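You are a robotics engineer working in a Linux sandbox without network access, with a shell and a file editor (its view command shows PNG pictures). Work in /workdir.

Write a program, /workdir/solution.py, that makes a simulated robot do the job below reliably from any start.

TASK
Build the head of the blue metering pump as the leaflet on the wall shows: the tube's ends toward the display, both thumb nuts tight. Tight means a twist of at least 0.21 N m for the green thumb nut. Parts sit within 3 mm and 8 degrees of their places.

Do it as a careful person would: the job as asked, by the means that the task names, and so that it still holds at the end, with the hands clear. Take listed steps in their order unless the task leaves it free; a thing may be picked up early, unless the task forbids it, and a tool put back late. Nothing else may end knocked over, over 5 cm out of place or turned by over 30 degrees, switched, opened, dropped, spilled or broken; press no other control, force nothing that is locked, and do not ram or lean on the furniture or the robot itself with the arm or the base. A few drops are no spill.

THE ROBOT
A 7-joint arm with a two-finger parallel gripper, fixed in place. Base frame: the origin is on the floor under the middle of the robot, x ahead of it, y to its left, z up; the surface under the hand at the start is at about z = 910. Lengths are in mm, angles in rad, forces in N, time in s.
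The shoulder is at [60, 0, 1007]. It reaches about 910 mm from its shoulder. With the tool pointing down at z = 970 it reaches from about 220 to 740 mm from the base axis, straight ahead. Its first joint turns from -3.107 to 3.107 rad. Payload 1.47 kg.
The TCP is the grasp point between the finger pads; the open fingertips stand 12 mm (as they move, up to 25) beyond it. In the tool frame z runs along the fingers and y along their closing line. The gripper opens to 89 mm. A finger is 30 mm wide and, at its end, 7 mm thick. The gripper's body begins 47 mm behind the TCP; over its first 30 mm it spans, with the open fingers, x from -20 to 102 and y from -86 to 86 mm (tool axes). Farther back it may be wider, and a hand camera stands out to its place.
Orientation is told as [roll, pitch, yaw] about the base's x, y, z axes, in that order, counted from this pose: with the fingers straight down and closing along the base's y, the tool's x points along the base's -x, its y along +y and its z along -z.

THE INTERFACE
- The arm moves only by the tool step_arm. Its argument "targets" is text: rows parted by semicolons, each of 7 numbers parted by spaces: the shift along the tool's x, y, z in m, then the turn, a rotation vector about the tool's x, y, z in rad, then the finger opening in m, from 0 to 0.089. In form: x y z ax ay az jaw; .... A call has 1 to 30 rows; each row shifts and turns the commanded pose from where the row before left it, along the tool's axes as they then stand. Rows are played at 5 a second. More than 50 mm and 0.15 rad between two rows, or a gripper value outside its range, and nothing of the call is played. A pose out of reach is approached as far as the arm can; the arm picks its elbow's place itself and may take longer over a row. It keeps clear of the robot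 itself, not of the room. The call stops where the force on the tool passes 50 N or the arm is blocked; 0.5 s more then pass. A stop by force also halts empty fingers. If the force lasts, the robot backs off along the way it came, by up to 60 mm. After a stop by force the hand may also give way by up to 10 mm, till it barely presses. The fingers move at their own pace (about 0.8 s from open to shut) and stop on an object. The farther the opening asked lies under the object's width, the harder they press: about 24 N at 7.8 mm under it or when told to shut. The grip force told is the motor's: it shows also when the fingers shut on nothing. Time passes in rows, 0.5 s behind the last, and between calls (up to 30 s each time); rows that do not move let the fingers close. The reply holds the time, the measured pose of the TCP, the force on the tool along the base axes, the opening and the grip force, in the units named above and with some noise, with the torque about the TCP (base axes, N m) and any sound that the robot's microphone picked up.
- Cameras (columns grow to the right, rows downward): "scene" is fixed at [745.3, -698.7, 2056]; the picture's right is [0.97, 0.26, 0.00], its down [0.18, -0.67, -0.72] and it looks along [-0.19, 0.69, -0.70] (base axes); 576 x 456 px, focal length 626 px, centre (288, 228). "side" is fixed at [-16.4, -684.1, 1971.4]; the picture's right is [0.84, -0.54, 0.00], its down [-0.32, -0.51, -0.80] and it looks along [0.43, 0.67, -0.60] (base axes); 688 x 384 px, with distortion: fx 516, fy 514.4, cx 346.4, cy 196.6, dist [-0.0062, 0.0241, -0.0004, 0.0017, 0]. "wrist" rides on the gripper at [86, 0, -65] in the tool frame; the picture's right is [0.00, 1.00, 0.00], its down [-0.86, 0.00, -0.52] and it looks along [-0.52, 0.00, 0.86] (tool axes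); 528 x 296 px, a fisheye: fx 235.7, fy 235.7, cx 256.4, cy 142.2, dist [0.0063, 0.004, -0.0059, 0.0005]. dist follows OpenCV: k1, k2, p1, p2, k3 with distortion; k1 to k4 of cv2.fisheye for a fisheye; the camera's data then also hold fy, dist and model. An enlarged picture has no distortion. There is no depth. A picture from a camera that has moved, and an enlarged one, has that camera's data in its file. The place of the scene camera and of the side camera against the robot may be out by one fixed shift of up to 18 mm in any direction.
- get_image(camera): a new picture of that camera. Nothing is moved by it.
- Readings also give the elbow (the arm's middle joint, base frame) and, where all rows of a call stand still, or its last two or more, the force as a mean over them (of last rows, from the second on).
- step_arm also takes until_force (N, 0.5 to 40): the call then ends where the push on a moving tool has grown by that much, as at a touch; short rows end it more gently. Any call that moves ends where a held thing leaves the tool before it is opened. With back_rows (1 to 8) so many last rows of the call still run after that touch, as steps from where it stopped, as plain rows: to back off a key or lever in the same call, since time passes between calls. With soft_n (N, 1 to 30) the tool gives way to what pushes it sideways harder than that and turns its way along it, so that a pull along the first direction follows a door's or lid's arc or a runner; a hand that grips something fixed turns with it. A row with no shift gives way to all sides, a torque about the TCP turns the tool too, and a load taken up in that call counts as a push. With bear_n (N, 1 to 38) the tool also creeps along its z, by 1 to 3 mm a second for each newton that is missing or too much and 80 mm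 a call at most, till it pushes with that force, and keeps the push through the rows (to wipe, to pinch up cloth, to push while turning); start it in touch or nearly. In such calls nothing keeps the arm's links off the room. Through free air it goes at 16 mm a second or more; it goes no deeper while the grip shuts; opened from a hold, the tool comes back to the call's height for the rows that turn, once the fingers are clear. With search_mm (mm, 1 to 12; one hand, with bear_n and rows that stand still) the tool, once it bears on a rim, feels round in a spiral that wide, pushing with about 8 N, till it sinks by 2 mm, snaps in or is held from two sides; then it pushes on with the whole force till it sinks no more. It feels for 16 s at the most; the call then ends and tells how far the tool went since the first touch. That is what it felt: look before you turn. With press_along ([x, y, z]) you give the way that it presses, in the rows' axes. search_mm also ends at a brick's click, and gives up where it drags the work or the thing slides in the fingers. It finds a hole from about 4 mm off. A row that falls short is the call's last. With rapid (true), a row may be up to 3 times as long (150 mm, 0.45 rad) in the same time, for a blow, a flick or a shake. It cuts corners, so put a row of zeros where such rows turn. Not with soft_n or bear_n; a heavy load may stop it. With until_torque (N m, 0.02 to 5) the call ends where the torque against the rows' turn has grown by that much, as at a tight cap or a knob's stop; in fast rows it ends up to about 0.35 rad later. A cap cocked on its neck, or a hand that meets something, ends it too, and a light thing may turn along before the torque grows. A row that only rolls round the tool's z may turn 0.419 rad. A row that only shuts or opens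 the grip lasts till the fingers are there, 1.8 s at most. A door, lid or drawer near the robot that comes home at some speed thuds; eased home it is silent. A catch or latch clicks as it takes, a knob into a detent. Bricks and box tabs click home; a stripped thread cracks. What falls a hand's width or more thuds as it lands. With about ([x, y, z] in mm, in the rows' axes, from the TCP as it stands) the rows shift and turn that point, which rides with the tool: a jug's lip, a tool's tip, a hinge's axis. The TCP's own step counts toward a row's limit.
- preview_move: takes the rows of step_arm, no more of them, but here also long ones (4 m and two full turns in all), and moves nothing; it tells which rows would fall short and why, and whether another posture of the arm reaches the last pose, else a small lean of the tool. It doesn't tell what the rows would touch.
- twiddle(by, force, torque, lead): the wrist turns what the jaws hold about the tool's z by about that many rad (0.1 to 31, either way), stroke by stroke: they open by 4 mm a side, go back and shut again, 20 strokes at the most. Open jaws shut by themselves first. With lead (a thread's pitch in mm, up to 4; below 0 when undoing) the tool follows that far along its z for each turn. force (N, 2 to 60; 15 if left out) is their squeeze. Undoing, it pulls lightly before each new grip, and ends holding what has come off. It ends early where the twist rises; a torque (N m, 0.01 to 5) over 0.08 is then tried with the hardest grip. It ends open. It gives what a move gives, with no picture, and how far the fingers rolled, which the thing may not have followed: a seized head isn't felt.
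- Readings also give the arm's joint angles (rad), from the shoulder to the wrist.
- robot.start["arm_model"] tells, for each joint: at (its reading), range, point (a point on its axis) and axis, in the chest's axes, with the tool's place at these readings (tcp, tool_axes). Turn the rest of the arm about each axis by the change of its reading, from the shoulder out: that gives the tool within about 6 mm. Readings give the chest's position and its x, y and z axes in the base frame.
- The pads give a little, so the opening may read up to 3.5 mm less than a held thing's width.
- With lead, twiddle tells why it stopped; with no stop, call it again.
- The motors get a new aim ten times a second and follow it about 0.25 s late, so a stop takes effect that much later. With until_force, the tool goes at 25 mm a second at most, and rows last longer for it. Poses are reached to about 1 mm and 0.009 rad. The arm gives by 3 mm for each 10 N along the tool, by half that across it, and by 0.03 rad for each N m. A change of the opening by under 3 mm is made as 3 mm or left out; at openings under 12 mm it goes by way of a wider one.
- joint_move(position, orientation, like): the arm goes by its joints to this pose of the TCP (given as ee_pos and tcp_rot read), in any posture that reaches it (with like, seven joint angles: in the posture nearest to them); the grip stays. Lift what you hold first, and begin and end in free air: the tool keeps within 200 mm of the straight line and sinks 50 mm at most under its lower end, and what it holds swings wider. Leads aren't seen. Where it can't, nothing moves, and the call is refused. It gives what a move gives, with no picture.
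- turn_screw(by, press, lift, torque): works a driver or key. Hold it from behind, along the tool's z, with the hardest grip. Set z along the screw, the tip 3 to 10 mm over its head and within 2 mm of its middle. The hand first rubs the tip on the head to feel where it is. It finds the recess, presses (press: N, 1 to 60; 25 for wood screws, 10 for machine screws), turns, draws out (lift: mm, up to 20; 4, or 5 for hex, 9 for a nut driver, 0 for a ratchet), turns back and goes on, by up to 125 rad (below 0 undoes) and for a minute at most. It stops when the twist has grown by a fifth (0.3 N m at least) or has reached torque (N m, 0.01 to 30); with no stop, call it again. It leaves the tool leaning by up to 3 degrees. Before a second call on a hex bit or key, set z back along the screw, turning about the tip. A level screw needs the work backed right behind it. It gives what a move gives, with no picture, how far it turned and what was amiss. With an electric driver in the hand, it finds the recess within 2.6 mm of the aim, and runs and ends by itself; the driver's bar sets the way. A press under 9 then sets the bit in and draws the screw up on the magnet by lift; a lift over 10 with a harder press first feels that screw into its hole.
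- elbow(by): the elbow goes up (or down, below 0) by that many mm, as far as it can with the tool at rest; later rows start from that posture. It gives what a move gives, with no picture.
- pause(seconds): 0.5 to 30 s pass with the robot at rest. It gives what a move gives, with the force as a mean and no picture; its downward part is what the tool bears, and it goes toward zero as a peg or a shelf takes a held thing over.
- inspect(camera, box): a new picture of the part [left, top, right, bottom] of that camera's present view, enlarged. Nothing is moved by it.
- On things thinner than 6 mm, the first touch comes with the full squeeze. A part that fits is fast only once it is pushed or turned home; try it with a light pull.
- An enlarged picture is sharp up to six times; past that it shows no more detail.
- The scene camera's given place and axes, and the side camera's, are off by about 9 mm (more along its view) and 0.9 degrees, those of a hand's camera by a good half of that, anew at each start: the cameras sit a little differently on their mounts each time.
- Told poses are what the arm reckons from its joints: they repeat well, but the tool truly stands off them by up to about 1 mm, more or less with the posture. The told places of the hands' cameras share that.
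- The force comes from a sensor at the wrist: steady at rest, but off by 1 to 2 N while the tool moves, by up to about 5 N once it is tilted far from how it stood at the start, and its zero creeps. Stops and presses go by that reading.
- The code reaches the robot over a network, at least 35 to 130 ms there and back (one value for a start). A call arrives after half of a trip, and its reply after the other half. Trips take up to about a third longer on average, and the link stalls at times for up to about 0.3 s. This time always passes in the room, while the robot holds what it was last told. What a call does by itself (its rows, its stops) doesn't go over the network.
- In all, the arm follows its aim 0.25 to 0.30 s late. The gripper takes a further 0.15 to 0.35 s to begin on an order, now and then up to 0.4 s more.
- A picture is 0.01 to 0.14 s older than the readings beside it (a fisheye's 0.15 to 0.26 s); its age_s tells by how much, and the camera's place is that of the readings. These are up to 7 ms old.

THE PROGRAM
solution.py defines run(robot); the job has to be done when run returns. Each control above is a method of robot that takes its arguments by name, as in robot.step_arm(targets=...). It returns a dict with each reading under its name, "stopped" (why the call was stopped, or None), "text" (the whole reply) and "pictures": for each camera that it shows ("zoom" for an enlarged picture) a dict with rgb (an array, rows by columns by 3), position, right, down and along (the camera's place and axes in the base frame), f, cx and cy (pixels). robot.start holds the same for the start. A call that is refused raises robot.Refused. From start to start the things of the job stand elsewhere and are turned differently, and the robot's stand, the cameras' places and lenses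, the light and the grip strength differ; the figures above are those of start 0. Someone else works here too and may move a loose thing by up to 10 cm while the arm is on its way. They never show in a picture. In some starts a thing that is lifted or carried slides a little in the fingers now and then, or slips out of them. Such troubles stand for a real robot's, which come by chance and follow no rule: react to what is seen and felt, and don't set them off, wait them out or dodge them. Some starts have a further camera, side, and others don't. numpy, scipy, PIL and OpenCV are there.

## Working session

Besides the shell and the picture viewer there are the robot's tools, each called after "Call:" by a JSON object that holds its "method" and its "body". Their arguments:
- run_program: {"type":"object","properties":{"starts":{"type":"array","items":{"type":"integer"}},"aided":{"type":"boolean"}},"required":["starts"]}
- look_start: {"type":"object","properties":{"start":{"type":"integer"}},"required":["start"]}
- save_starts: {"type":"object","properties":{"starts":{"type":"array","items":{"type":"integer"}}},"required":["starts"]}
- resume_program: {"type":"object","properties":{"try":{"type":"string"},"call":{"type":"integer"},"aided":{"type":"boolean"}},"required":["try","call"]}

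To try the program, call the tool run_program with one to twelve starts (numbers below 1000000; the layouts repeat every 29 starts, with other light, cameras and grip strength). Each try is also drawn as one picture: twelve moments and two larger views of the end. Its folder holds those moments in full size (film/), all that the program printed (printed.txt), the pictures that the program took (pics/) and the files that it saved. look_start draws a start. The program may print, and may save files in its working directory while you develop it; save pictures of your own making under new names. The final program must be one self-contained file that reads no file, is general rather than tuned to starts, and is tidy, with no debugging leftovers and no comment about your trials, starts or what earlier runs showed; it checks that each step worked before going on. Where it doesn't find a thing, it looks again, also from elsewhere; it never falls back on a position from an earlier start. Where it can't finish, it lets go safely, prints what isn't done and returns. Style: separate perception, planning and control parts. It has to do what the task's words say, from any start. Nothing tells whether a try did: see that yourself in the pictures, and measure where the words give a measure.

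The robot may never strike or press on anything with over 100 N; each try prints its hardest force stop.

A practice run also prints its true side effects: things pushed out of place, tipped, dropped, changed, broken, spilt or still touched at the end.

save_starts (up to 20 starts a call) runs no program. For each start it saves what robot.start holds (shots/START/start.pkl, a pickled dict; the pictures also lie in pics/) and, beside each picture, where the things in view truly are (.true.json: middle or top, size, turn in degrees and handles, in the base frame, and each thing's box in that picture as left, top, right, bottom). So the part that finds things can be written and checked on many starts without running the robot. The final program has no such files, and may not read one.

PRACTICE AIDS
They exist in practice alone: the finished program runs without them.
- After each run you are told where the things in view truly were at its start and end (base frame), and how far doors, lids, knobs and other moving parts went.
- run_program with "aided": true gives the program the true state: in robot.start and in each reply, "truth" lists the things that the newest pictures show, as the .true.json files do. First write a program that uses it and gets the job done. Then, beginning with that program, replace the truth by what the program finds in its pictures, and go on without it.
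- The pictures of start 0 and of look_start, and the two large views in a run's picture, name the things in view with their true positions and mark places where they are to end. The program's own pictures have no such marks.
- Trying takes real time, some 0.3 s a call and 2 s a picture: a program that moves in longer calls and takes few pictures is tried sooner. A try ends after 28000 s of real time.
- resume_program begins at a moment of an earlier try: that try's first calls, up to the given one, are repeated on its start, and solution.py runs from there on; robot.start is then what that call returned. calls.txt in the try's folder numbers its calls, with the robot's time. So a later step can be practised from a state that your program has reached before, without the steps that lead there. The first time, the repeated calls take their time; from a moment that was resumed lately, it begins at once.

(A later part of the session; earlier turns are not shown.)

View /workdir/dev/m.png

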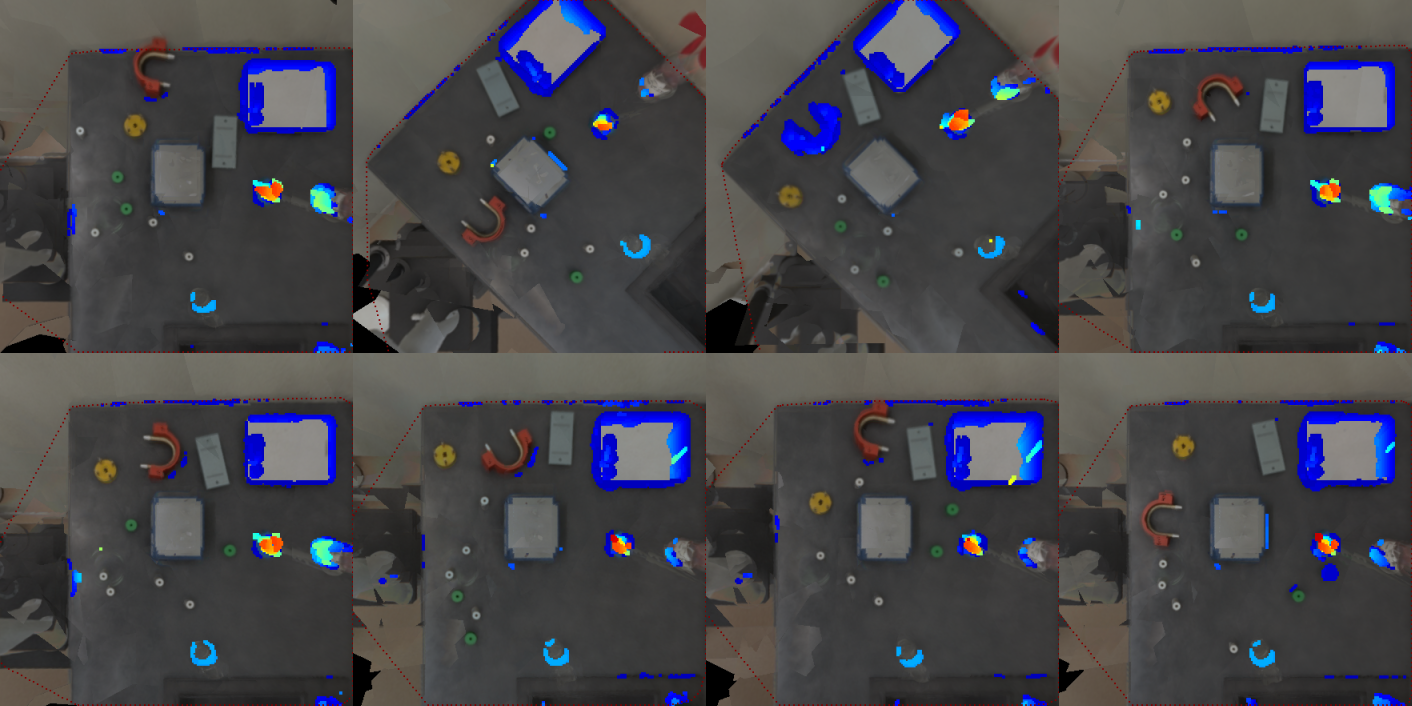

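```bash
cd /workdir && ls && ls src dev && wc -l src/* && cat src/00_head.py src/10_geometry.py src/20_robot_model.py src/30_parts.py
```

```text
dev
pics
runs
shots
solution.py
src
start0
dev:
e1.py
e2.py
e3.py
e4.py
e5.py
e6.py
e7.py
e8.py
geo1.py
geo2.py
geo3.py
geo4.py
geo5.py
lib.py
m.png
m0.npy
m1.png
m10.npy
m2.png
m7.npy
mod.py
montage.py
s1.py
t1.py
t2.py
t3.py
t4.py
t5.py
t6.py
t7.py
tile.py
truth.py
vis.py

src:
00_head.py
10_geometry.py
20_robot_model.py
30_parts.py
40_view.py
42_outline.py
44_pump.py
46_bench.py
50_plan.py
60_arm.py
   26 src/00_head.py
   73 src/10_geometry.py
   59 src/20_robot_model.py
  143 src/30_parts.py
   84 src/40_view.py
  106 src/42_outline.py
   68 src/44_pump.py
   93 src/46_bench.py
   39 src/50_plan.py
   87 src/60_arm.py
  778 total
"""Builds the head of the metering pump: rotor, four rollers, cassette, cover, two thumb nuts.

Lengths are in mm, angles in rad. Poses are 4 x 4 matrices in the base frame. The hand frame is
the tool frame turned over: z runs up the wrist, y along the closing line, the camera sits at -x.
"""
import re
from dataclasses import dataclass, field
from itertools import product

import cv2
import numpy as np
from scipy import ndimage
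from scipy.spatial import cKDTree
from scipy.spatial.transform import Rotation

PI = np.pi


class Setback(Exception):
    """A step did not work; looking again and repeating it may help."""


class Halt(Exception):
    """The job cannot be finished."""


# ==================================================================================================
# Geometry
# ==================================================================================================

def frame(position=(0, 0, 0), yaw=0.0, lean=0.0):
    """The pose that is turned by yaw about z and then leant about its own y."""
    pose = np.eye(4)
    pose[:3, :3] = Rotation.from_euler("ZY", [yaw, lean]).as_matrix()
    pose[:3, 3] = position
    return pose


def nudge(change):
    """The pose given by a shift and a rotation vector."""
    pose = frame(change[:3])
    pose[:3, :3] = Rotation.from_rotvec(change[3:6]).as_matrix()
    return pose


def change_of(pose):
    return np.r_[pose[:3, 3], Rotation.from_matrix(pose[:3, :3]).as_rotvec()]


def yaw_of(pose):
    return np.arctan2(-pose[0, 1], pose[1, 1])


def lean_of(pose):
    return np.arctan2(-pose[2, 0], pose[2, 2])


def raised(pose, height):
    return frame((0, 0, height)) @ pose


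def apply(pose, points):
    return np.asarray(points) @ pose[:3, :3].T + pose[:3, 3]


def inverse(pose):
    return np.linalg.inv(pose)


def wrap(angle, period=2 * PI):
    return (angle + period / 2) % period - period / 2


def gap(a, b):
    """Level distance between two poses."""
    return np.linalg.norm(a[:2, 3] - b[:2, 3])


def box_distance(points, boxes):
    """Distance from each point to the nearest box (lower corner, upper corner); < 0 inside."""
    nearest = np.full(len(points), np.inf)
    for low, high in boxes:
        out = np.maximum(low - points, points - high)
        distance = np.linalg.norm(np.maximum(out, 0), axis=1) + np.minimum(out.max(axis=1), 0)
        nearest = np.minimum(nearest, distance)
    return nearest


def screened(eye, points, boxes):
    """Which points are hidden from the eye by one of the boxes."""
    hidden = np.zeros(len(points), bool)
    sight = points - eye + 1e-9
    for low, high in boxes:
        a, b = (low - eye) / sight, (high - eye) / sight
        enter, leave = np.minimum(a, b).max(axis=1), np.maximum(a, b).min(axis=1)
        hidden |= (enter < leave) & (enter < 1) & (leave > 0)
    return hidden


# ==================================================================================================
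# The robot's build
# ==================================================================================================

TOOL_IN_HAND = np.diag([-1.0, 1.0, -1.0, 1.0])
SHOULDER = np.array([60.0, 0.0, 1007.0])
ARM_SPAN = 642.0            # shoulder to wrist centre, with the elbow not quite straight
WRIST_LENGTH, WRIST_OFFSET = 246.8, 76.0
FULL_OPENING = 89.0
CAMERA_DOWN = 0.543         # the lean at which the wrist camera looks straight down


def finger_reach(opening):
    """How far the fingertips stand beyond the TCP."""
    return np.interp(opening, [19, 28, 40, 56, 70, 89], [25.3, 25.2, 24.3, 22, 19, 12.5])


def finger_boxes(opening):
    half, tip = opening / 2, -finger_reach(opening)
    boxes = []
    for depth, outer, low, high in ((16, half + 8, tip, tip + 11),
                                    (16, half + 16, tip + 11, tip + 42),
                                    (18, half + 37, tip + 42, tip + 62),
                                    (18, 57 + 0.36 * opening, tip + 62, 75)):
        boxes += [[(-depth, half, low), (depth, outer, high)],
                  [(-depth, -outer, low), (depth, -half, high)]]
    return np.array(boxes)


def hand_boxes(opening):
    """Fingers, body, motor, camera and wrist, in the hand frame."""
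    return np.concatenate([finger_boxes(opening), [[(-38, -52, 44), (38, 52, 150)],
                                                   [(30, -18, 75), (58, 18, 128)],
                                                   [(-112, -16, 47), (-38, 16, 130)],
                                                   [(-50, -50, 150), (50, 50, 290)]]])


def azimuth(position):
    return np.arctan2(position[1] - SHOULDER[1], position[0] - SHOULDER[0])


def outward(position):
    return np.array([np.cos(azimuth(position)), np.sin(azimuth(position)), 0.0])


def headroom(hand):
    """How far this pose of the hand can be raised within the arm's reach; < 0 if out of reach."""
    up, out = hand[:3, 2], outward(hand[:3, 3])
    across = out - up * (out @ up)
    wrist = hand[:3, 3] + WRIST_LENGTH * up - WRIST_OFFSET * across / np.linalg.norm(across)
    wrist -= SHOULDER
    return np.sqrt(max(ARM_SPAN ** 2 - wrist[:2] @ wrist[:2], 0.0)) - wrist[2]


def winding(hand):
    """The hand's yaw against the arm's plane; the last joint is in mid range where this is 0."""
    return wrap(yaw_of(hand) - azimuth(hand[:3, 3]) - PI)


# ==================================================================================================
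# The pump and its parts
# ==================================================================================================
# A part's frame is at the middle of its underside. The pump's frame is at the middle of its top
# plate, with the display toward -x. An outline is an array of rows (point, tangent, tone): the
# tone, a weighting of red, green and blue, is higher to the left of the tangent, seen from above.

EITHER, LIGHT = (0, 0, 0), (0.33, 0.33, 0.33)
RED, GREEN, BLUE = (1, -0.5, -0.3), (-0.4, 1, -0.2), (0, 0, 1)
YELLOW, STEEL = (1, 0, -1), (1, 0, -0.4)


def arc(x, y, z, radius, count, tone, start=0.0, end=2 * PI):
    angles = start + (end - start) * (np.arange(count) + 0.5) / count
    way = np.sign(end - start)
    return np.array([[x + radius * np.cos(a), y + radius * np.sin(a), z,
                      -way * np.sin(a), way * np.cos(a), 0, *tone] for a in angles])


def hole(x, y, z, radius, count, tone):
    return arc(x, y, z, radius, count, tone, 2 * PI, 0.0)


def lines(corners, z, spacing, tone):
    rows = []
    for a, b in zip(np.array(corners, float), np.array(corners[1:], float)):
        length = np.linalg.norm(b - a)
        for share in np.linspace(0.1, 0.9, max(int(length / spacing), 2)):
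            rows.append([*(a + share * (b - a)), z, *(b - a) / length, 0, *tone])
    return np.array(rows)


def rectangle(x, y):
    return [(-x, -y), (x, -y), (x, y), (-x, y), (-x, -y)]


def extrude(tops, floor=0.0):
    """Points that fill the columns from the given points down to the floor."""
    tops = np.reshape(tops, (-1, 3))
    layers = [tops - (0, 0, drop) for drop in np.arange(0, tops[:, 2].max(initial=floor) - floor + 1, 8)]
    points = np.vstack(layers)
    return points[points[:, 2] >= floor]


def grip_on(x, y, yaw, lean, width, tip):
    """The hand with its pads round (x, y) and the lowest corner of its fingertips at height tip."""
    tips = frame((x, y, tip + 15 * abs(np.sin(lean))), yaw, lean)
    return tips @ frame((0, 0, finger_reach(width)))


def grips_round(width, tip, leans):
    """Grips across a round part from every side, each with a penalty for its lean."""
    return [(grip_on(0, 0, yaw, lean, width, max(tip - 8 * lean, 1.5)), 25 * lean)
            for yaw, lean in product(np.arange(24) * PI / 12, leans)]


@dataclass(eq=False)
class Kind:
    name: str
    outline: np.ndarray
    size: tuple             # of its footprint, long side first
    shows: callable         # tells from (light, red, green, blue) of the bench map where it may lie
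    width: float            # between the pads
    grips: list             # (hand pose in the part's frame, penalty)
    turns: int              # how many turns about z leave it the same; 0 if it is round
    entry: float            # height over the plate of the shaft, pin or studs that take it
    floor: float            # height over the plate of what lies under the fingers at its seat
    rest: float = 0.0       # height over the bench at which it lies ready
    thread: float = 0.0     # how far over its seat it comes to bear on a thread
    extras: tuple = ()      # points of its body beyond the outline

    def __post_init__(self):
        self.solid = extrude(np.vstack([self.outline[:, :3], *self.extras]))
        self.box = np.array([self.solid.min(axis=0) * (1, 1, 0), self.solid.max(axis=0)])
        self.radius = np.linalg.norm(self.outline[:, :2], axis=1).max()
        self.height = self.box[1, 2]


PLATE_HEIGHT = 68.0         # over the bench
HOUSING = (62.5, 75.0)
STUDS, STUD_HEIGHT = (-53.0, 53.0), 54.0
PINS = [(22 * np.cos(k * PI / 2), 22 * np.sin(k * PI / 2)) for k in range(4)]
PLATE = lines(rectangle(55.7, 68.7), -0.35, 4.0, STEEL)
PUMP_SOLID = np.vstack([extrude(lines(rectangle(*HOUSING), 0, 5, EITHER)[:, :3], -PLATE_HEIGHT),
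                        *[extrude(arc(0, y, STUD_HEIGHT, 3, 6, EITHER)[:, :3]) for y in STUDS],
                        [(x, y, 0) for x, y in product(range(-60, 61, 15), range(-75, 76, 15))]])
BLOCK = [(39.5, 0), (39.5, -22), (64, -22), (64, 12), (47, 12)]

ROTOR = Kind(
    "rotor", np.vstack([arc(0, 0, 10, 27, 60, YELLOW),
                        lines(rectangle(5.4, 5.4)[::-1], 10, 1.5, YELLOW),
                        *[arc(x, y, 28, 1.85, 10, BLUE) for x, y in PINS]]),
    (54, 54), lambda light, red, green, blue: (green > 0.98) & (blue < 0.75) & (red > 1.15),
    width=54, grips=grips_round(54, 1.5, (0, 0.12)), turns=4, entry=16, floor=0)
ROLLER = Kind(
    "roller", np.vstack([arc(0, 0, 17.8, 9.25, 48, EITHER), hole(0, 0, 17.5, 3.4, 24, LIGHT)]),
    (19, 19), lambda light, red, green, blue: (light > 1.55) & (abs(red - blue) < 0.25),
    width=19, grips=grips_round(19, 8, (0, 0.15, 0.3)), turns=0, entry=28, floor=28)
CASSETTE = Kind(
    "cassette", np.vstack([arc(0, 0, 30, 48, 24, RED, 0.35, PI - 0.35),
                           arc(0, 0, 30, 39.5, 24, RED, PI, 0),
                           lines(BLOCK, 30, 3.5, RED),
                           lines([(-x, y) for x, y in BLOCK[::-1]], 30, 3.5, RED),
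                           *[hole(x, 0, 30, 3.6, 14, RED) for x in STUDS]]),
    (128, 70), lambda light, red, green, blue: (red > 1.25) & (green < 0.93),
    width=34, turns=1, entry=STUD_HEIGHT, floor=0,
    grips=[(grip_on(62.5 * side, -5, (facing > 0) * PI, -lean * side * facing, 34, 12 - 10 * lean),
            25 * lean + 8 * (facing != side))
           for side, facing, lean in product((-1, 1), (-1, 1), (0, 0.15, 0.3))],
    extras=([(x, y, 24) for x, y in product((-36, 36), (-30, -38, -46))],))
COVER = Kind(
    "cover", np.vstack([lines(rectangle(64, 28), 6, 3.0, EITHER),
                        *[hole(x, 0, 6, 3.6, 10, EITHER) for x in STUDS]]),
    (128, 56), lambda light, red, green, blue: (light > 1.3) & (red < 0.985) & (blue < 1.15),
    width=56, turns=2, entry=STUD_HEIGHT, floor=30, rest=18,
    grips=[(grip_on(x, 0, yaw, lean, 56, -3 - 15 * abs(lean)), 25 * abs(lean) + 0.25 * abs(x))
           for x, yaw, lean in product((-24, -12, 0, 12, 24), (0, PI),
                                       (-0.3, -0.15, 0, 0.15, 0.3, 0.45))])
NUT = Kind(
    "thumb nut", np.vstack([arc(0, 0, 16, 13.8, 48, GREEN), hole(0, 0, 15.8, 3.6, 24, GREEN)]),
    (28, 28), lambda light, red, green, blue: (green > 1.17) & (red < 0.9),
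    width=28, grips=grips_round(28, 4, (0, 0.15, 0.3, 0.45)), turns=0, entry=STUD_HEIGHT, floor=36,
    thread=6.5)
KINDS = (ROTOR, ROLLER, CASSETTE, COVER, NUT)


@dataclass(eq=False)
class Part:
    kind: Kind
    pose: np.ndarray


# The leaflet's steps, each with its seat: a roller's in the rotor's frame, the rest in the pump's.
# The cassette's arc goes to the back, which brings the tube's ends toward the display.
STEPS = [Part(ROTOR, frame()),
         *[Part(ROLLER, frame((x, y, 10))) for x, y in PINS],
         Part(CASSETTE, frame(yaw=-PI / 2)),
         Part(COVER, frame((0, 0, 30), PI / 2)),
         *[Part(NUT, frame((0, y, 36))) for y in STUDS]]
THREAD_PITCH = 1.0
TIGHT, TIGHTENING = 0.21, 0.3       # N m: the least that counts, and what is aimed for
```

```bash
cd /workdir && cat src/40_view.py src/42_outline.py src/44_pump.py
```

```text
# ==================================================================================================
# Perception: pictures and outlines
# ==================================================================================================

class View:
    """A picture with its camera. The mount corrects the pose that the robot tells for it."""

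    def __init__(self, picture, mount=np.eye(4), hand=None, opening=FULL_OPENING):
        self.rgb = np.asarray(picture["rgb"], np.float32)
        self.told = frame(picture["position"])
        axes = np.column_stack([picture["right"], picture["down"], picture["along"]])
        self.told[:3, :3] = Rotation.from_matrix(axes).as_matrix()
        self.focal = picture["f"]
        self.centre = np.array([picture["cx"], picture["cy"]]) - 0.5
        self.fisheye = picture["dist"] if picture.get("model") == "fisheye" else None
        self.mount, self.hand, self.opening = mount, hand, opening

    @property
    def pose(self):
        return self.told @ self.mount

    @property
    def eye(self):
        return self.pose[:3, 3]

    @property
    def in_hand(self):
        return inverse(self.hand) @ self.told

    def pixels(self, local):
        """Pixels of points that are given in the camera's own axes."""
        if self.fisheye is None:
            return self.centre + self.focal * local[:, :2] / np.maximum(local[:, 2:], 1e-3)
        across = np.maximum(np.hypot(local[:, 0], local[:, 1]), 1e-9)
        angle = np.minimum(np.arctan2(across, local[:, 2]), 1.5)
        radius = angle * np.polyval([*self.fisheye[::-1], 1.0], angle ** 2)
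        return self.centre + self.focal * local[:, :2] * (radius / across)[:, None]

    def project(self, points):
        return self.pixels(apply(inverse(self.pose), points))

    def sees(self, points):
        """Which points lie in the picture and are not hidden by the hand."""
        pixels = self.project(points)
        seen = ((pixels > 1) & (pixels < np.array(self.rgb.shape[1::-1]) - 2)).all(axis=1)
        if self.hand is not None:
            to_hand = inverse(self.hand)
            boxes = [*finger_boxes(self.opening), np.array([(-42, -52, 42), (38, 52, 150)])]
            seen &= ~screened(apply(to_hand, self.eye), apply(to_hand, points), boxes)
        return seen

    def sample(self, pixels, image=None):
        pixels = pixels.astype(np.float32)
        return cv2.remap(self.rgb if image is None else image, pixels[..., 0], pixels[..., 1],
                         cv2.INTER_LINEAR, borderMode=cv2.BORDER_REPLICATE)

    def from_above(self, grid):
        """The picture laid onto a level grid, and which of the grid's cells it really shows."""
        points = grid.points.reshape(-1, 3)
        shrink = grid.pitch * self.focal / np.linalg.norm(grid.middle - self.eye)
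        image = cv2.GaussianBlur(self.rgb, (0, 0), max(0.4 * shrink, 0.1))
        shape = (grid.size, grid.size)
        image = self.sample(self.project(points).reshape(*shape, 2), image)
        return image, self.sees(points).reshape(shape) & (image.max(axis=2) > 6)


class Grid:
    """A level square of cells; rows run along the base's y and columns along its x."""

    def __init__(self, middle, half, pitch):
        self.middle, self.half, self.pitch = np.asarray(middle, float), half, pitch
        self.size = 2 * int(half / pitch) + 1
        self.corner = self.middle - self.size // 2 * pitch * np.array([1, 1, 0])
        rows, columns = np.indices((self.size, self.size))
        self.points = self.corner + pitch * np.dstack([columns, rows, 0 * rows])

    def place(self, row, column):
        return self.corner + self.pitch * np.array([column, row, 0.0])

    def cells(self, points):
        """(column, row) of the cells under the points."""
        return np.rint((points - self.corner)[:, :2] / self.pitch).astype(np.int32)


def contrast(slopes, tones):
    """Colour slopes weighed by their tones; where either tone will do, their plain size."""
    return np.where(tones.any(axis=-1), (slopes * tones).sum(axis=-1),
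                    np.sqrt((slopes ** 2).mean(axis=-1)))


def match(view, outline, around, radius, yaws):
    """The level pose within the radius at which the outline agrees best with the picture."""
    extent = np.linalg.norm(outline[:, :2], axis=1).max()
    top = np.median(outline[:, 2])
    grid = Grid(around + [0, 0, top], radius + 2 * extent, max(extent / 45, 0.45))
    image, seen = view.from_above(grid)
    slopes = np.stack([ndimage.gaussian_filter(image, (1.1, 1.1, 0), order=(*order, 0))
                       for order in ((0, 1), (1, 0))], axis=2) * seen[..., None, None]
    tones, tone_of = np.unique(outline[:, 6:], axis=0, return_inverse=True)
    fields = np.stack([slopes @ (tone if tone.any() else LIGHT) for tone in tones])
    fields /= np.linalg.norm(fields, axis=-1, keepdims=True) + 1.5
    span = int(radius / grid.pitch)
    windows = np.lib.stride_tricks.sliding_window_view(
        fields.astype(np.float32), (2 * span + 1, 2 * span + 1), axis=(1, 2))
    best = (-np.inf, None)
    for yaw in yaws:
        pose = frame(around, yaw)
        sight = apply(pose, outline[:, :3]) - view.eye
        flat = view.eye + sight * (grid.corner[2] - view.eye[2]) / sight[:, 2:]
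        cells = np.clip(grid.cells(flat) - span, 0, grid.size - 2 * span - 1)
        left = outline[:, 3:6] @ frame(yaw=yaw + PI / 2)[:2, :3].T
        agreement = np.einsum("nkij,nk->nij", windows[tone_of.ravel(), cells[:, 1], cells[:, 0]],
                              left.astype(np.float32))
        either = ~outline[:, 6:].any(axis=1)
        agreement[either] = np.abs(agreement[either])
        score = agreement.mean(axis=0)
        row, column = np.unravel_index(score.argmax(), score.shape)
        if score[row, column] > best[0]:
            shift = grid.pitch * np.array([column - span, row - span, 0])
            best = (score[row, column], frame(around + shift, yaw))
    return best[1]


class Edges:
    """The picture's edges that lie within a reach (mm) of an outline at a trial pose."""

    def __init__(self, view, outline, pose, reach):
        outline = outline[view.sees(apply(pose, outline[:, :3]))]
        self.view, self.points = view, outline[:, :3]
        self.scale = view.focal / np.linalg.norm(pose[:3, 3] - view.eye)
        expected = view.project(apply(pose, self.points))
        along = view.project(apply(pose, self.points + 0.1 * outline[:, 3:6])) - expected
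        along /= np.linalg.norm(along, axis=1, keepdims=True)
        self.normals = along[:, ::-1] * [1, -1]
        count = int(2 * max(reach * self.scale, 2.0)) + 4
        offsets = np.arange(-count, count + 1) / 2
        pixels = expected[:, None] + offsets[:, None] * self.normals[:, None]
        profiles = sum(view.sample(pixels + side * along[:, None]) for side in (-1, 0, 1)) / 3
        slopes = 2 * ndimage.gaussian_filter1d(profiles, 1.8, axis=1, order=1)[:, 3:-3]
        strength = contrast(slopes, outline[:, None, 6:])
        peak = np.clip(strength.argmax(axis=1), 1, strength.shape[1] - 2)
        a, b, c = (strength[np.arange(len(peak)), peak + k] for k in (-1, 0, 1))
        offset = offsets[peak + 3] + 0.25 * (a - c) / np.minimum(a - 2 * b + c, -1e-6)
        self.found = (b > 1.0) & (b >= a) & (b >= c)
        self.pixels = expected + np.where(self.found, offset, 0)[:, None] * self.normals

    def errors(self, pose, mount=None):
        """How far (mm) the outline at this pose lies off the edges."""
        camera = self.view.pose if mount is None else self.view.told @ mount
        pixels = self.view.pixels(apply(inverse(camera) @ pose, self.points))
        return (((pixels - self.pixels) * self.normals).sum(axis=1) / self.scale)[self.found]

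    def agreement(self, pose):
        """The share of the visible outline that has an edge right on it."""
        return (np.abs(self.errors(pose)) < max(0.35, 1.2 / self.scale)).sum() / len(self.points)


def adjust(errors, change, doubt, spread):
    """Robust least squares: the change that removes the errors, held back by its prior doubt."""
    doubt = np.asarray(doubt, float)
    for _ in range(4):
        now = errors(change)
        slopes = np.column_stack([(errors(change + step) - now) / 1e-3
                                  for step in np.diag(1e-3 * doubt)])
        weighted = slopes.T / (1 + (now / spread) ** 2) ** 2 / (2 * spread) ** 2
        change = change - doubt * np.linalg.solve(weighted @ slopes + np.eye(len(doubt)),
                                                  weighted @ now + change / doubt)
    return change


def fit(view, outline, guess, doubt, reaches=(2.5, 1.2, 0.6)):
    """Refines a pose, doubted by so much along and about its own axes; also gives the agreement."""
    change = np.zeros(6)
    for reach in (*reaches, None):
        pose = guess @ nudge(change)
        if view.sees(apply(pose, outline[:, :3])).mean() < 0.2:
            return guess, 0.0
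        edges = Edges(view, outline, pose, reach or 1.2)
        if reach is None:
            return pose, edges.agreement(pose)
        change = adjust(lambda c: edges.errors(guess @ nudge(c)), change, doubt, reach / 3)


def locate(view, kind, around, radius):
    """A part standing level within the radius of a point: its pose and how well that agrees."""
    yaws = np.arange(0, 2 * PI / kind.turns, 0.05) if kind.turns else [0.0]
    guess = match(view, kind.outline, around, radius, yaws)
    return fit(view, kind.outline, guess, (2, 2, 0.3, 1e-3, 1e-3, 0.05 if kind.turns else 1e-3))


# ==================================================================================================
# Perception: the pump
# ==================================================================================================

def blueness(rgb):
    return np.log((rgb[..., 2] + 8) / (rgb[..., 0] + 8))


def spot_pump(view, height):
    """Middles of the blue things in a wide picture that are about as large as the pump."""
    grid = Grid((*SHOULDER[:2], height), 800, 4.0)
    image, seen = view.from_above(grid)
    blue = seen & (blueness(image) > np.median(blueness(view.rgb)) + 0.35)
    blue = cv2.morphologyEx(blue.astype(np.uint8), cv2.MORPH_CLOSE, np.ones((11, 11)))
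    spots = []
    for contour in cv2.findContours(blue, cv2.RETR_EXTERNAL, cv2.CHAIN_APPROX_SIMPLE)[0]:
        (column, row), sides, _ = cv2.minAreaRect(contour)
        if 100 < grid.pitch * max(sides) < 300:
            spots.append((np.prod(sides), grid.place(row, column)))
    return [spot for _, spot in sorted(spots, key=lambda entry: -entry[0])]


def find_plate(view, around, radius):
    """The pose of the pump's top plate near a point, up to half a turn; None if it is not there."""
    guess = match(view, PLATE, around, radius, np.arange(0, PI, 0.05))
    pose, agreement = fit(view, PLATE, guess, (5, 5, 10, 1e-3, 1e-3, 0.05), (5, 2, 1))
    shown = view.sees(apply(pose, PLATE[:, :3])).mean()
    return pose if agreement > 0.7 and shown > 0.5 else None


def calibrate(views, pump):
    """From many views of the plate: how the camera really sits on the hand, and the pump's pose."""
    plates = [(view, find_plate(view, pump[:3, 3], 25)) for view in views]
    edges = [Edges(view, PLATE, plate @ frame(yaw=yaw_of(pump) - yaw_of(plate)
                                              - wrap(yaw_of(pump) - yaw_of(plate), PI)), 1.0)
             for view, plate in plates if plate is not None]
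    if len(edges) < 5:
        raise Setback("the pump's plate was seen too seldom")

    def errors(change):
        plate, mount = pump @ nudge(change[6:]), nudge(change[:6])
        return np.concatenate([each.errors(plate, mount) for each in edges])

    change = np.zeros(12)
    for spread in (8.0, 2.0, 0.7):
        change = adjust(errors, change, (4, 4, 4, 0.01, 0.01, 0.01, 9, 9, 9, 2e-4, 2e-4, 0.02), spread)
    if np.median(np.abs(errors(change))) > 0.8:
        raise Setback("the views of the pump do not agree")
    return nudge(change[:6]), pump @ nudge(change[6:])


def face_the_display(views, pump):
    """The pump's pose with its display toward -x, judged by the long side that was seen best."""
    face = np.array([[(-HOUSING[0], y, z) for y in range(-65, 66, 2)] for z in range(-50, -2, 2)])
    sights = []
    for view, pose in product(views, (pump, pump @ frame(yaw=PI))):
        points = apply(pose, face.reshape(-1, 3))
        eye = apply(inverse(pose), view.eye) - face.mean(axis=(0, 1))
        if view.sees(points).mean() > 0.9:
            blue = blueness(view.sample(view.project(points).reshape(*face.shape[:2], 2)))
            panel = (blue[:12] < np.percentile(blue, 85) - 0.25).mean()
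            sights.append((-eye[0] / np.linalg.norm(eye), panel, pose))
    slant, panel, pose = max(sights, key=lambda sight: sight[0], default=(0, 0, None))
    if slant < 0.1 or 0.15 < panel < 0.4:
        raise Setback("the pump's display was not made out")
    return pose if panel >= 0.4 else pose @ frame(yaw=PI)
```

```bash
cd /workdir && cat src/46_bench.py src/50_plan.py src/60_arm.py dev/s1.py dev/mod.py dev/t6.py dev/t5.py dev/t1.py
```

```text
# ==================================================================================================
# Perception: the bench
# ==================================================================================================

def mosaic(views, grid):
    """The colour that most views give each cell, as a multiple of the bench's own colour."""
    middle = np.linalg.norm(grid.points - grid.middle, axis=2) < 260
    layers = []
    for view in views:
        image, seen = view.from_above(grid)
        own = np.median(image[seen & middle], axis=0)
        layers.append(np.where(seen[..., None], (image + 3) / (own + 3), np.inf))
    count = np.isfinite(layers).sum(axis=0, keepdims=True)
    colours = np.take_along_axis(np.sort(layers, axis=0), np.maximum(count - 1, 0) // 2, axis=0)[0]
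    return np.where(count[0] > 0, colours, 0.01)


def sweep(views, grid, heights):
    """For each height over the grid: how well the views agree on an edge there, from 0 to 1."""
    floor = Grid(grid.middle, 2 * grid.half, grid.pitch)
    floors = []
    for view in views:
        image, seen = view.from_above(floor)
        seen = ndimage.binary_erosion(seen, iterations=4)
        floors.append(np.dstack([np.log(image.mean(axis=2) + 5), seen]).astype(np.float32))
    for height in heights:
        total, power, count = 0, 0, 0
        for view, image in zip(views, floors):
            stretch = 1 / (1 - height / (view.eye[2] - grid.middle[2]))
            shift = (view.eye + stretch * (grid.corner - view.eye) - floor.corner)[:2] / grid.pitch
            layer = cv2.warpAffine(image, np.column_stack([stretch * np.eye(2), shift]),
                                   (grid.size, grid.size),
                                   flags=cv2.INTER_LINEAR | cv2.WARP_INVERSE_MAP)
            grey, seen = cv2.GaussianBlur(layer[..., 0], (0, 0), 0.8), layer[..., 1] > 0.99
            slope = np.array([cv2.Sobel(grey, -1, 1, 0), cv2.Sobel(grey, -1, 0, 1)])
            slope *= seen / (cv2.magnitude(*slope) + 0.12)
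            total, power, count = total + slope, power + slope ** 2, count + seen
        pairs = (total ** 2 - power).sum(axis=0) / np.maximum(count * (count - 1), 20)
        yield cv2.GaussianBlur(pairs, (0, 0), 2.5)


def spot_parts(views, grid, colours, bench):
    """The parts that seem to lie on the bench, going by colour and size."""
    light = colours.mean(axis=2)
    parts = []
    for kind in KINDS:
        mask = kind.shows(light, *np.moveaxis(colours / light[..., None], 2, 0)).astype(np.uint8)
        mask = cv2.morphologyEx(mask, cv2.MORPH_CLOSE, np.ones((3, 3)))
        for contour in cv2.findContours(mask, cv2.RETR_EXTERNAL, cv2.CHAIN_APPROX_SIMPLE)[0]:
            (column, row), sides, _ = cv2.minAreaRect(contour)
            sides = grid.pitch * (np.sort(sides)[::-1] + 1)
            if (np.abs(sides - kind.size) > 0.25 * np.array(kind.size) + 4).any():
                continue
            spot = np.array([*grid.place(row, column)[:2], bench + kind.rest])
            body = apply(frame(spot), kind.outline[:, :3])
            view = max(views, key=lambda v: 2000 * v.sees(body).mean() - np.linalg.norm(v.eye - spot))
            pose, agreement = locate(view, kind, spot, 4 + 0.35 * kind.radius)
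            if agreement > 0.5:
                parts.append(Part(kind, pose))
    return parts


def find_clutter(views, grid, colours, pump, parts):
    """Points that fill what else stands on the bench, and the walls round it."""
    bench = pump[2, 3] - PLATE_HEIGHT
    light = colours.mean(axis=2)
    plain = (np.abs(colours / light[..., None] - 1).max(axis=2) < 0.06) & (abs(light - 0.9) < 0.45)

    # Glass shows little, so a faint edge counts where the thing also has a foot to stand on.
    needed = np.where(plain, 0.4, 0.17)
    heights = np.arange(8, 240, 4.0)
    scores = np.array(list(sweep(views, Grid((*grid.middle[:2], bench), grid.half, grid.pitch), heights)))
    peaks = (scores > needed) & (scores >= ndimage.maximum_filter1d(scores, 5, axis=0))
    tops = (peaks * heights[:, None, None]).max(axis=0)

    known = np.zeros(tops.shape, np.uint8)
    for solid in (apply(pump, PUMP_SOLID), *[apply(part.pose, part.kind.solid) for part in parts]):
        cv2.fillConvexPoly(known, cv2.convexHull(grid.cells(solid)), 1)
    labels, _ = ndimage.label(ndimage.binary_opening(plain, iterations=4))
    top = labels == np.bincount(labels[labels > 0]).argmax()
    room = cv2.convexHull(np.vstack([np.argwhere(top)[:, ::-1], grid.cells([np.zeros(3)])]).astype(np.int32))
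    inside = cv2.fillConvexPoly(np.zeros_like(known), room, 1) > 0
    tops[ndimage.binary_dilation(known, iterations=6) | ~inside] = 0
    tops = ndimage.grey_opening(tops, size=2)

    tops = ndimage.maximum_filter(tops, size=3)[::2, ::2]
    things = np.column_stack([grid.points[::2, ::2, :2][tops > 10], bench + 3 + tops[tops > 10]])
    corners = [grid.place(row, column)[:2] for column, row in [*room[:, 0], room[0, 0]]]
    walls = np.vstack([np.linspace(a, b, int(np.linalg.norm(b - a) / 12) + 1, endpoint=False)
                       for a, b in zip(corners, corners[1:])])
    return extrude(things, bench), extrude(np.column_stack([walls, 0 * walls[:, 0] + bench + 450]), bench)


# ==================================================================================================
# Planning
# ==================================================================================================

def trace(start, start_winding, stations, step):
    """Closely spaced poses through the stations, turning the way that the last joint allows."""
    poses, wound = [], start_winding
    for goal in stations:
        swing = wrap(azimuth(goal[:3, 3]) - azimuth(start[:3, 3]))
        shift = goal[:3, 3] - start[:3, 3]
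        turn, tip = winding(goal) - wound + swing, lean_of(goal) - lean_of(start)
        count = int(np.ceil(max(np.linalg.norm(shift) / step, np.hypot(turn, tip) / 0.12, 1)))
        for share in np.arange(1, count + 1) / count:
            poses.append(frame(start[:3, 3] + share * shift, yaw_of(start) + share * turn,
                               lean_of(start) + share * tip))
        start, wound = goal, winding(goal)
    return poses


def facing_out(position, lean, wound=0.0):
    """The hand at a position, with the camera on the side away from the robot unless wound."""
    return frame(position, azimuth(position) + PI + wound, lean)


def survey_stations(pump):
    """Poses high over the bench from which the camera sees all round the pump, from many sides."""
    out = outward(pump)
    left = np.cross((0, 0, 1), out)
    return [facing_out(pump + [0, 0, 260] + ahead * out + aside * left, lean)
            for ahead, aside, lean in ((-200, 0, 0.65), (-230, -20, 0.2), (-190, -170, 0.25),
                                       (-60, -200, 0.4), (-50, -130, 0.9), (20, 0, 0.8),
                                       (-50, 130, 0.9), (-70, 130, 0.35), (-200, 140, 0.4))]


def calibration_stations(pump):
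    return [facing_out(pump + [0, 0, 145] - 25 * outward(pump), 0.0, wound)
            for wound in (-1.9, 0.0, 1.9)]


# ==================================================================================================
# Control
# ==================================================================================================

def numbers(values):
    return " ".join(f"{value:.6f}" for value in values)


class Arm:
    """Moves the hand, works the fingers and takes pictures."""

    def __init__(self, robot):
        self.robot = robot
        self.reading = robot.start
        self.jaw = min(self.width, FULL_OPENING)
        self.aim = self.pose
        self.mount = np.eye(4)
        self.lens = View(robot.start["pictures"]["wrist"], hand=self.pose)

    @property
    def pose(self):
        pose = frame(self.reading["ee_pos"])
        pose[:3, :3] = Rotation.from_euler("xyz", self.reading["tcp_rot"]).as_matrix()
        return pose

    @property
    def width(self):
        return self.reading["width"]

    @property
    def winding(self):
        """The present winding, with the last joint telling which way round the hand is turned."""
        told = -self.reading["joint angles"][6]
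        return told + wrap(winding(self.pose) - told)

    def command(self, control, **arguments):
        """Runs one of the robot's own routines; the next move starts from where that ends."""
        self.reading = getattr(self.robot, control)(**arguments)
        self.aim = self.pose
        return self.reading

    def follow(self, poses, **options):
        """Runs through closely spaced poses; returns why the robot stopped early, if it did.

        The joints stick a little, so the commanded pose is reckoned by averaging the readings.
        """
        for first in range(0, len(poses), 30):
            rows = []
            for pose in poses[first:first + 30]:
                step = change_of(TOOL_IN_HAND @ inverse(self.aim) @ pose @ TOOL_IN_HAND)
                rows.append(numbers([*step[:3] / 1000, *step[3:], self.jaw / 1000]))
                self.aim = pose
            self.reading = self.robot.step_arm(targets="; ".join(rows), **options)
            error = change_of(inverse(self.aim) @ self.pose)
            short = np.linalg.norm(error[:3]) > 6 or np.linalg.norm(error[3:]) > 0.06
            if self.reading["stopped"] or short:
                self.aim = self.pose
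                return self.reading["stopped"] or "the arm fell short"
        self.aim = self.aim @ nudge(0.35 * error)
        return None

    def move(self, *stations, step=40.0, **options):
        """Goes through the stations in straight lines and comes to rest."""
        poses = trace(self.aim, self.winding, stations, step)
        return self.follow(poses + poses[-1:] * 2, **options)

    def grip(self, opening):
        self.jaw = float(np.clip(opening, 0, FULL_OPENING))
        self.follow([self.aim])

    def picture(self, camera="wrist"):
        picture = self.robot.get_image(camera=camera)["pictures"][camera]
        if camera != "wrist":
            return View(picture)
        return View(picture, self.mount, self.pose, self.width)

    def close_up(self, point, radius):
        """An enlarged wrist picture of the ball of this radius round the point."""
        local = apply(inverse(self.pose @ self.lens.in_hand @ self.mount), [point])
        half = np.clip(self.lens.focal * radius / np.linalg.norm(local), 44, 146)
        size = np.array(self.lens.rgb.shape[1::-1])
        middle = np.clip(self.lens.pixels(local)[0], half, size - half)
        box = [int(round(value)) for value in (*(middle - half), *(middle + half))]
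        picture = self.robot.inspect(camera="wrist", box=box)["pictures"]["zoom"]
        return View(picture, self.mount, self.pose, self.width)


import pickle,sys
def run(robot):
    sys.stdout=open('log.txt','w',buffering=1)
    arm=Arm(robot)
    P=spot_pump(View(robot.start['pictures']['scene']),960); print(P); P=P[0]; P[2]=978
    arm.move(facing_out(P+[0,0,260]-130*outward(P),0.6)); P=find_plate(arm.close_up(P,200),P,110)[:3,3]; print(P)
    views=[]
    for k,h in enumerate(survey_stations(P)):
        print(headroom(h), arm.move(h), arm.pose[:3,3]-h[:3,3], arm.reading['joint angles'])
        views.append((arm.picture(),arm.close_up(P,110)))
    for k,h in enumerate(calibration_stations(P)):
        print(headroom(h), arm.move(h), arm.pose[:3,3]-h[:3,3], arm.reading['joint angles'])
        if k==0: arm.command('elbow',by=300); print(arm.reading['joint angles']); arm.move(h)
        views.append((arm.close_up(P,100),))
    pickle.dump((P,[[dict(v.__dict__,rgb=v.rgb.astype(np.uint8)) for v in vv] for vv in views]),open('views.pkl','wb'))
import glob,sys,types
def source(extra=()):
    return ''.join(open(f).read() for f in sorted(glob.glob('/workdir/src/[0-9]*.py'))+list(extra))
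def load():
    m=types.ModuleType('sol'); sys.modules['sol']=m
    src=source(); open('/tmp/sol.py','w').write(src)
    exec(compile(src,'/tmp/sol.py','exec'),m.__dict__); return m
if __name__=='__main__':
    open('/workdir/solution.py','w').write(source(sys.argv[1:]).rstrip()+'\n')
from t5 import *
from truth import things
ims=[]
for run in RUNS:
    pump,V=calibrated(run); t=time.time(); W=[p[0] for p in V[:9]]
    pump=S.face_the_display([p[1] for p in V[:9]],pump); bench=pump[2,3]-68
    g=S.Grid((*pump[:2,3],bench+18),440,2.); C=S.mosaic(W,g)
    parts=S.spot_parts(W,g,C,bench); t1=time.time()
    th,walls=S.find_clutter(W,g,C,pump,parts)
    T=things(int(run.split('start')[1])); o=''
    for p in parts:
        d,tt=min(((np.hypot(*(np.array(t['centre'][:2])-p.pose[:2,3])),t) for t in T if p.kind.name in t['name'] and 'rest' not in t['name']),key=lambda a:a[0])
        o+=f' {p.kind.name[:3]} {d:.1f}'+(f"/{np.degrees(S.wrap(S.yaw_of(p.pose)-np.radians(tt['yaw']),2*np.pi/p.kind.turns)):.0f}" if p.kind.turns else '')
    print(run,'%.0f'%np.degrees(S.yaw_of(pump)),o,len(th),len(walls),'%.1f %.1f'%(t1-t,time.time()-t1))
    pickle.dump((pump,[(p.kind.name,p.pose) for p in parts],th,walls),open(f'/tmp/scene_{run}.pkl','wb'))
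    im=np.clip(C[...,::-1]*60,0,255).astype(np.uint8).copy()
    A=np.vstack([th,walls]); A=A[np.argsort(A[:,2])]; col=cv2.applyColorMap(np.clip(A[:,2]-bench,0,255).astype(np.uint8)[:,None],cv2.COLORMAP_JET)[:,0]
    for (c,r),k in zip(g.cells(A),col):
        if 0<=c<g.size and 0<=r<g.size: im[r:r+2,c:c+2]=k
    ims.append(im[::-1])
cv2.imwrite('m.png',tile([np.ascontiguousarray(i) for i in ims],4,scale=.8))
from t1 import *
import time
np.set_printoptions(precision=3,suppress=True,linewidth=200)
RUNS=[f'020_start{s}' for s in (0,1,2,5,7,9,12,14)]
def calibrated(run,verbose=False):
    import os
    P,V=views(run); f=f'/tmp/cal_{run}.pkl'
    if os.path.exists(f) and not verbose: mount,pump=pickle.load(open(f,'rb'))
    else:
        zs=[p[-1] for p in V]; t=time.time()
        pump=S.find_plate(zs[-2],P,25); mount,pump=S.calibrate(zs,pump); pickle.dump((mount,pump),open(f,'wb'))
        if verbose: print(run,S.change_of(mount),pump[:3,3],np.degrees(S.yaw_of(pump)),time.time()-t)
    for p in V:
        for v in p: v.mount=mount
    return pump,V
if __name__=='__main__':
    for run in RUNS:
        pump,V=calibrated(run,True)
        r=[S.find_plate(p[-1],pump[:3,3],10) for p in V]
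        print('   ',' '.join('None' if T is None else str((T[:3,3]-pump[:3,3]).round(1)) for T in r).replace('. ','.0'))
import mod,pickle,numpy as np,cv2,sys
from tile import tile
S=mod.load()
def views(run):
    P,vv=pickle.load(open(f'/workdir/runs/{run}/views.pkl','rb')); out=[]
    for pair in vv:
        o=[]
        for d in pair:
            v=S.View.__new__(S.View); v.__dict__.update(d); v.rgb=v.rgb.astype(np.float32); o.append(v)
        out.append(o)
    return P,out
def not_bench(v):
    rgb=cv2.GaussianBlur(v.rgb,(0,0),0.6); grey=rgb.mean(2)
    ref=np.median(rgb[40:200,130:400].reshape(-1,3),axis=0)
    n=(rgb+4)/(ref+4); l=n.mean(2); chroma=np.abs(n/l[...,None]-1).max(2)
    smooth=cv2.medianBlur(np.clip(l*60,0,255).astype(np.uint8),15)/60
    return chroma,l,l/np.maximum(smooth,.1)
if __name__=='__main__':
    ims=[]
    for run in ('019_start2','019_start14'):
        P,V=views(run)
        for v,_ in (V[2],V[4]):
            c,l,d=not_bench(v)
            ims+=[np.clip(c*1000,0,255).astype(np.uint8),np.clip(l*90,0,255).astype(np.uint8),np.clip(128+(d-1)*600,0,255).astype(np.uint8)]
    cv2.imwrite('m.png',tile(ims,3,scale=.9))
```

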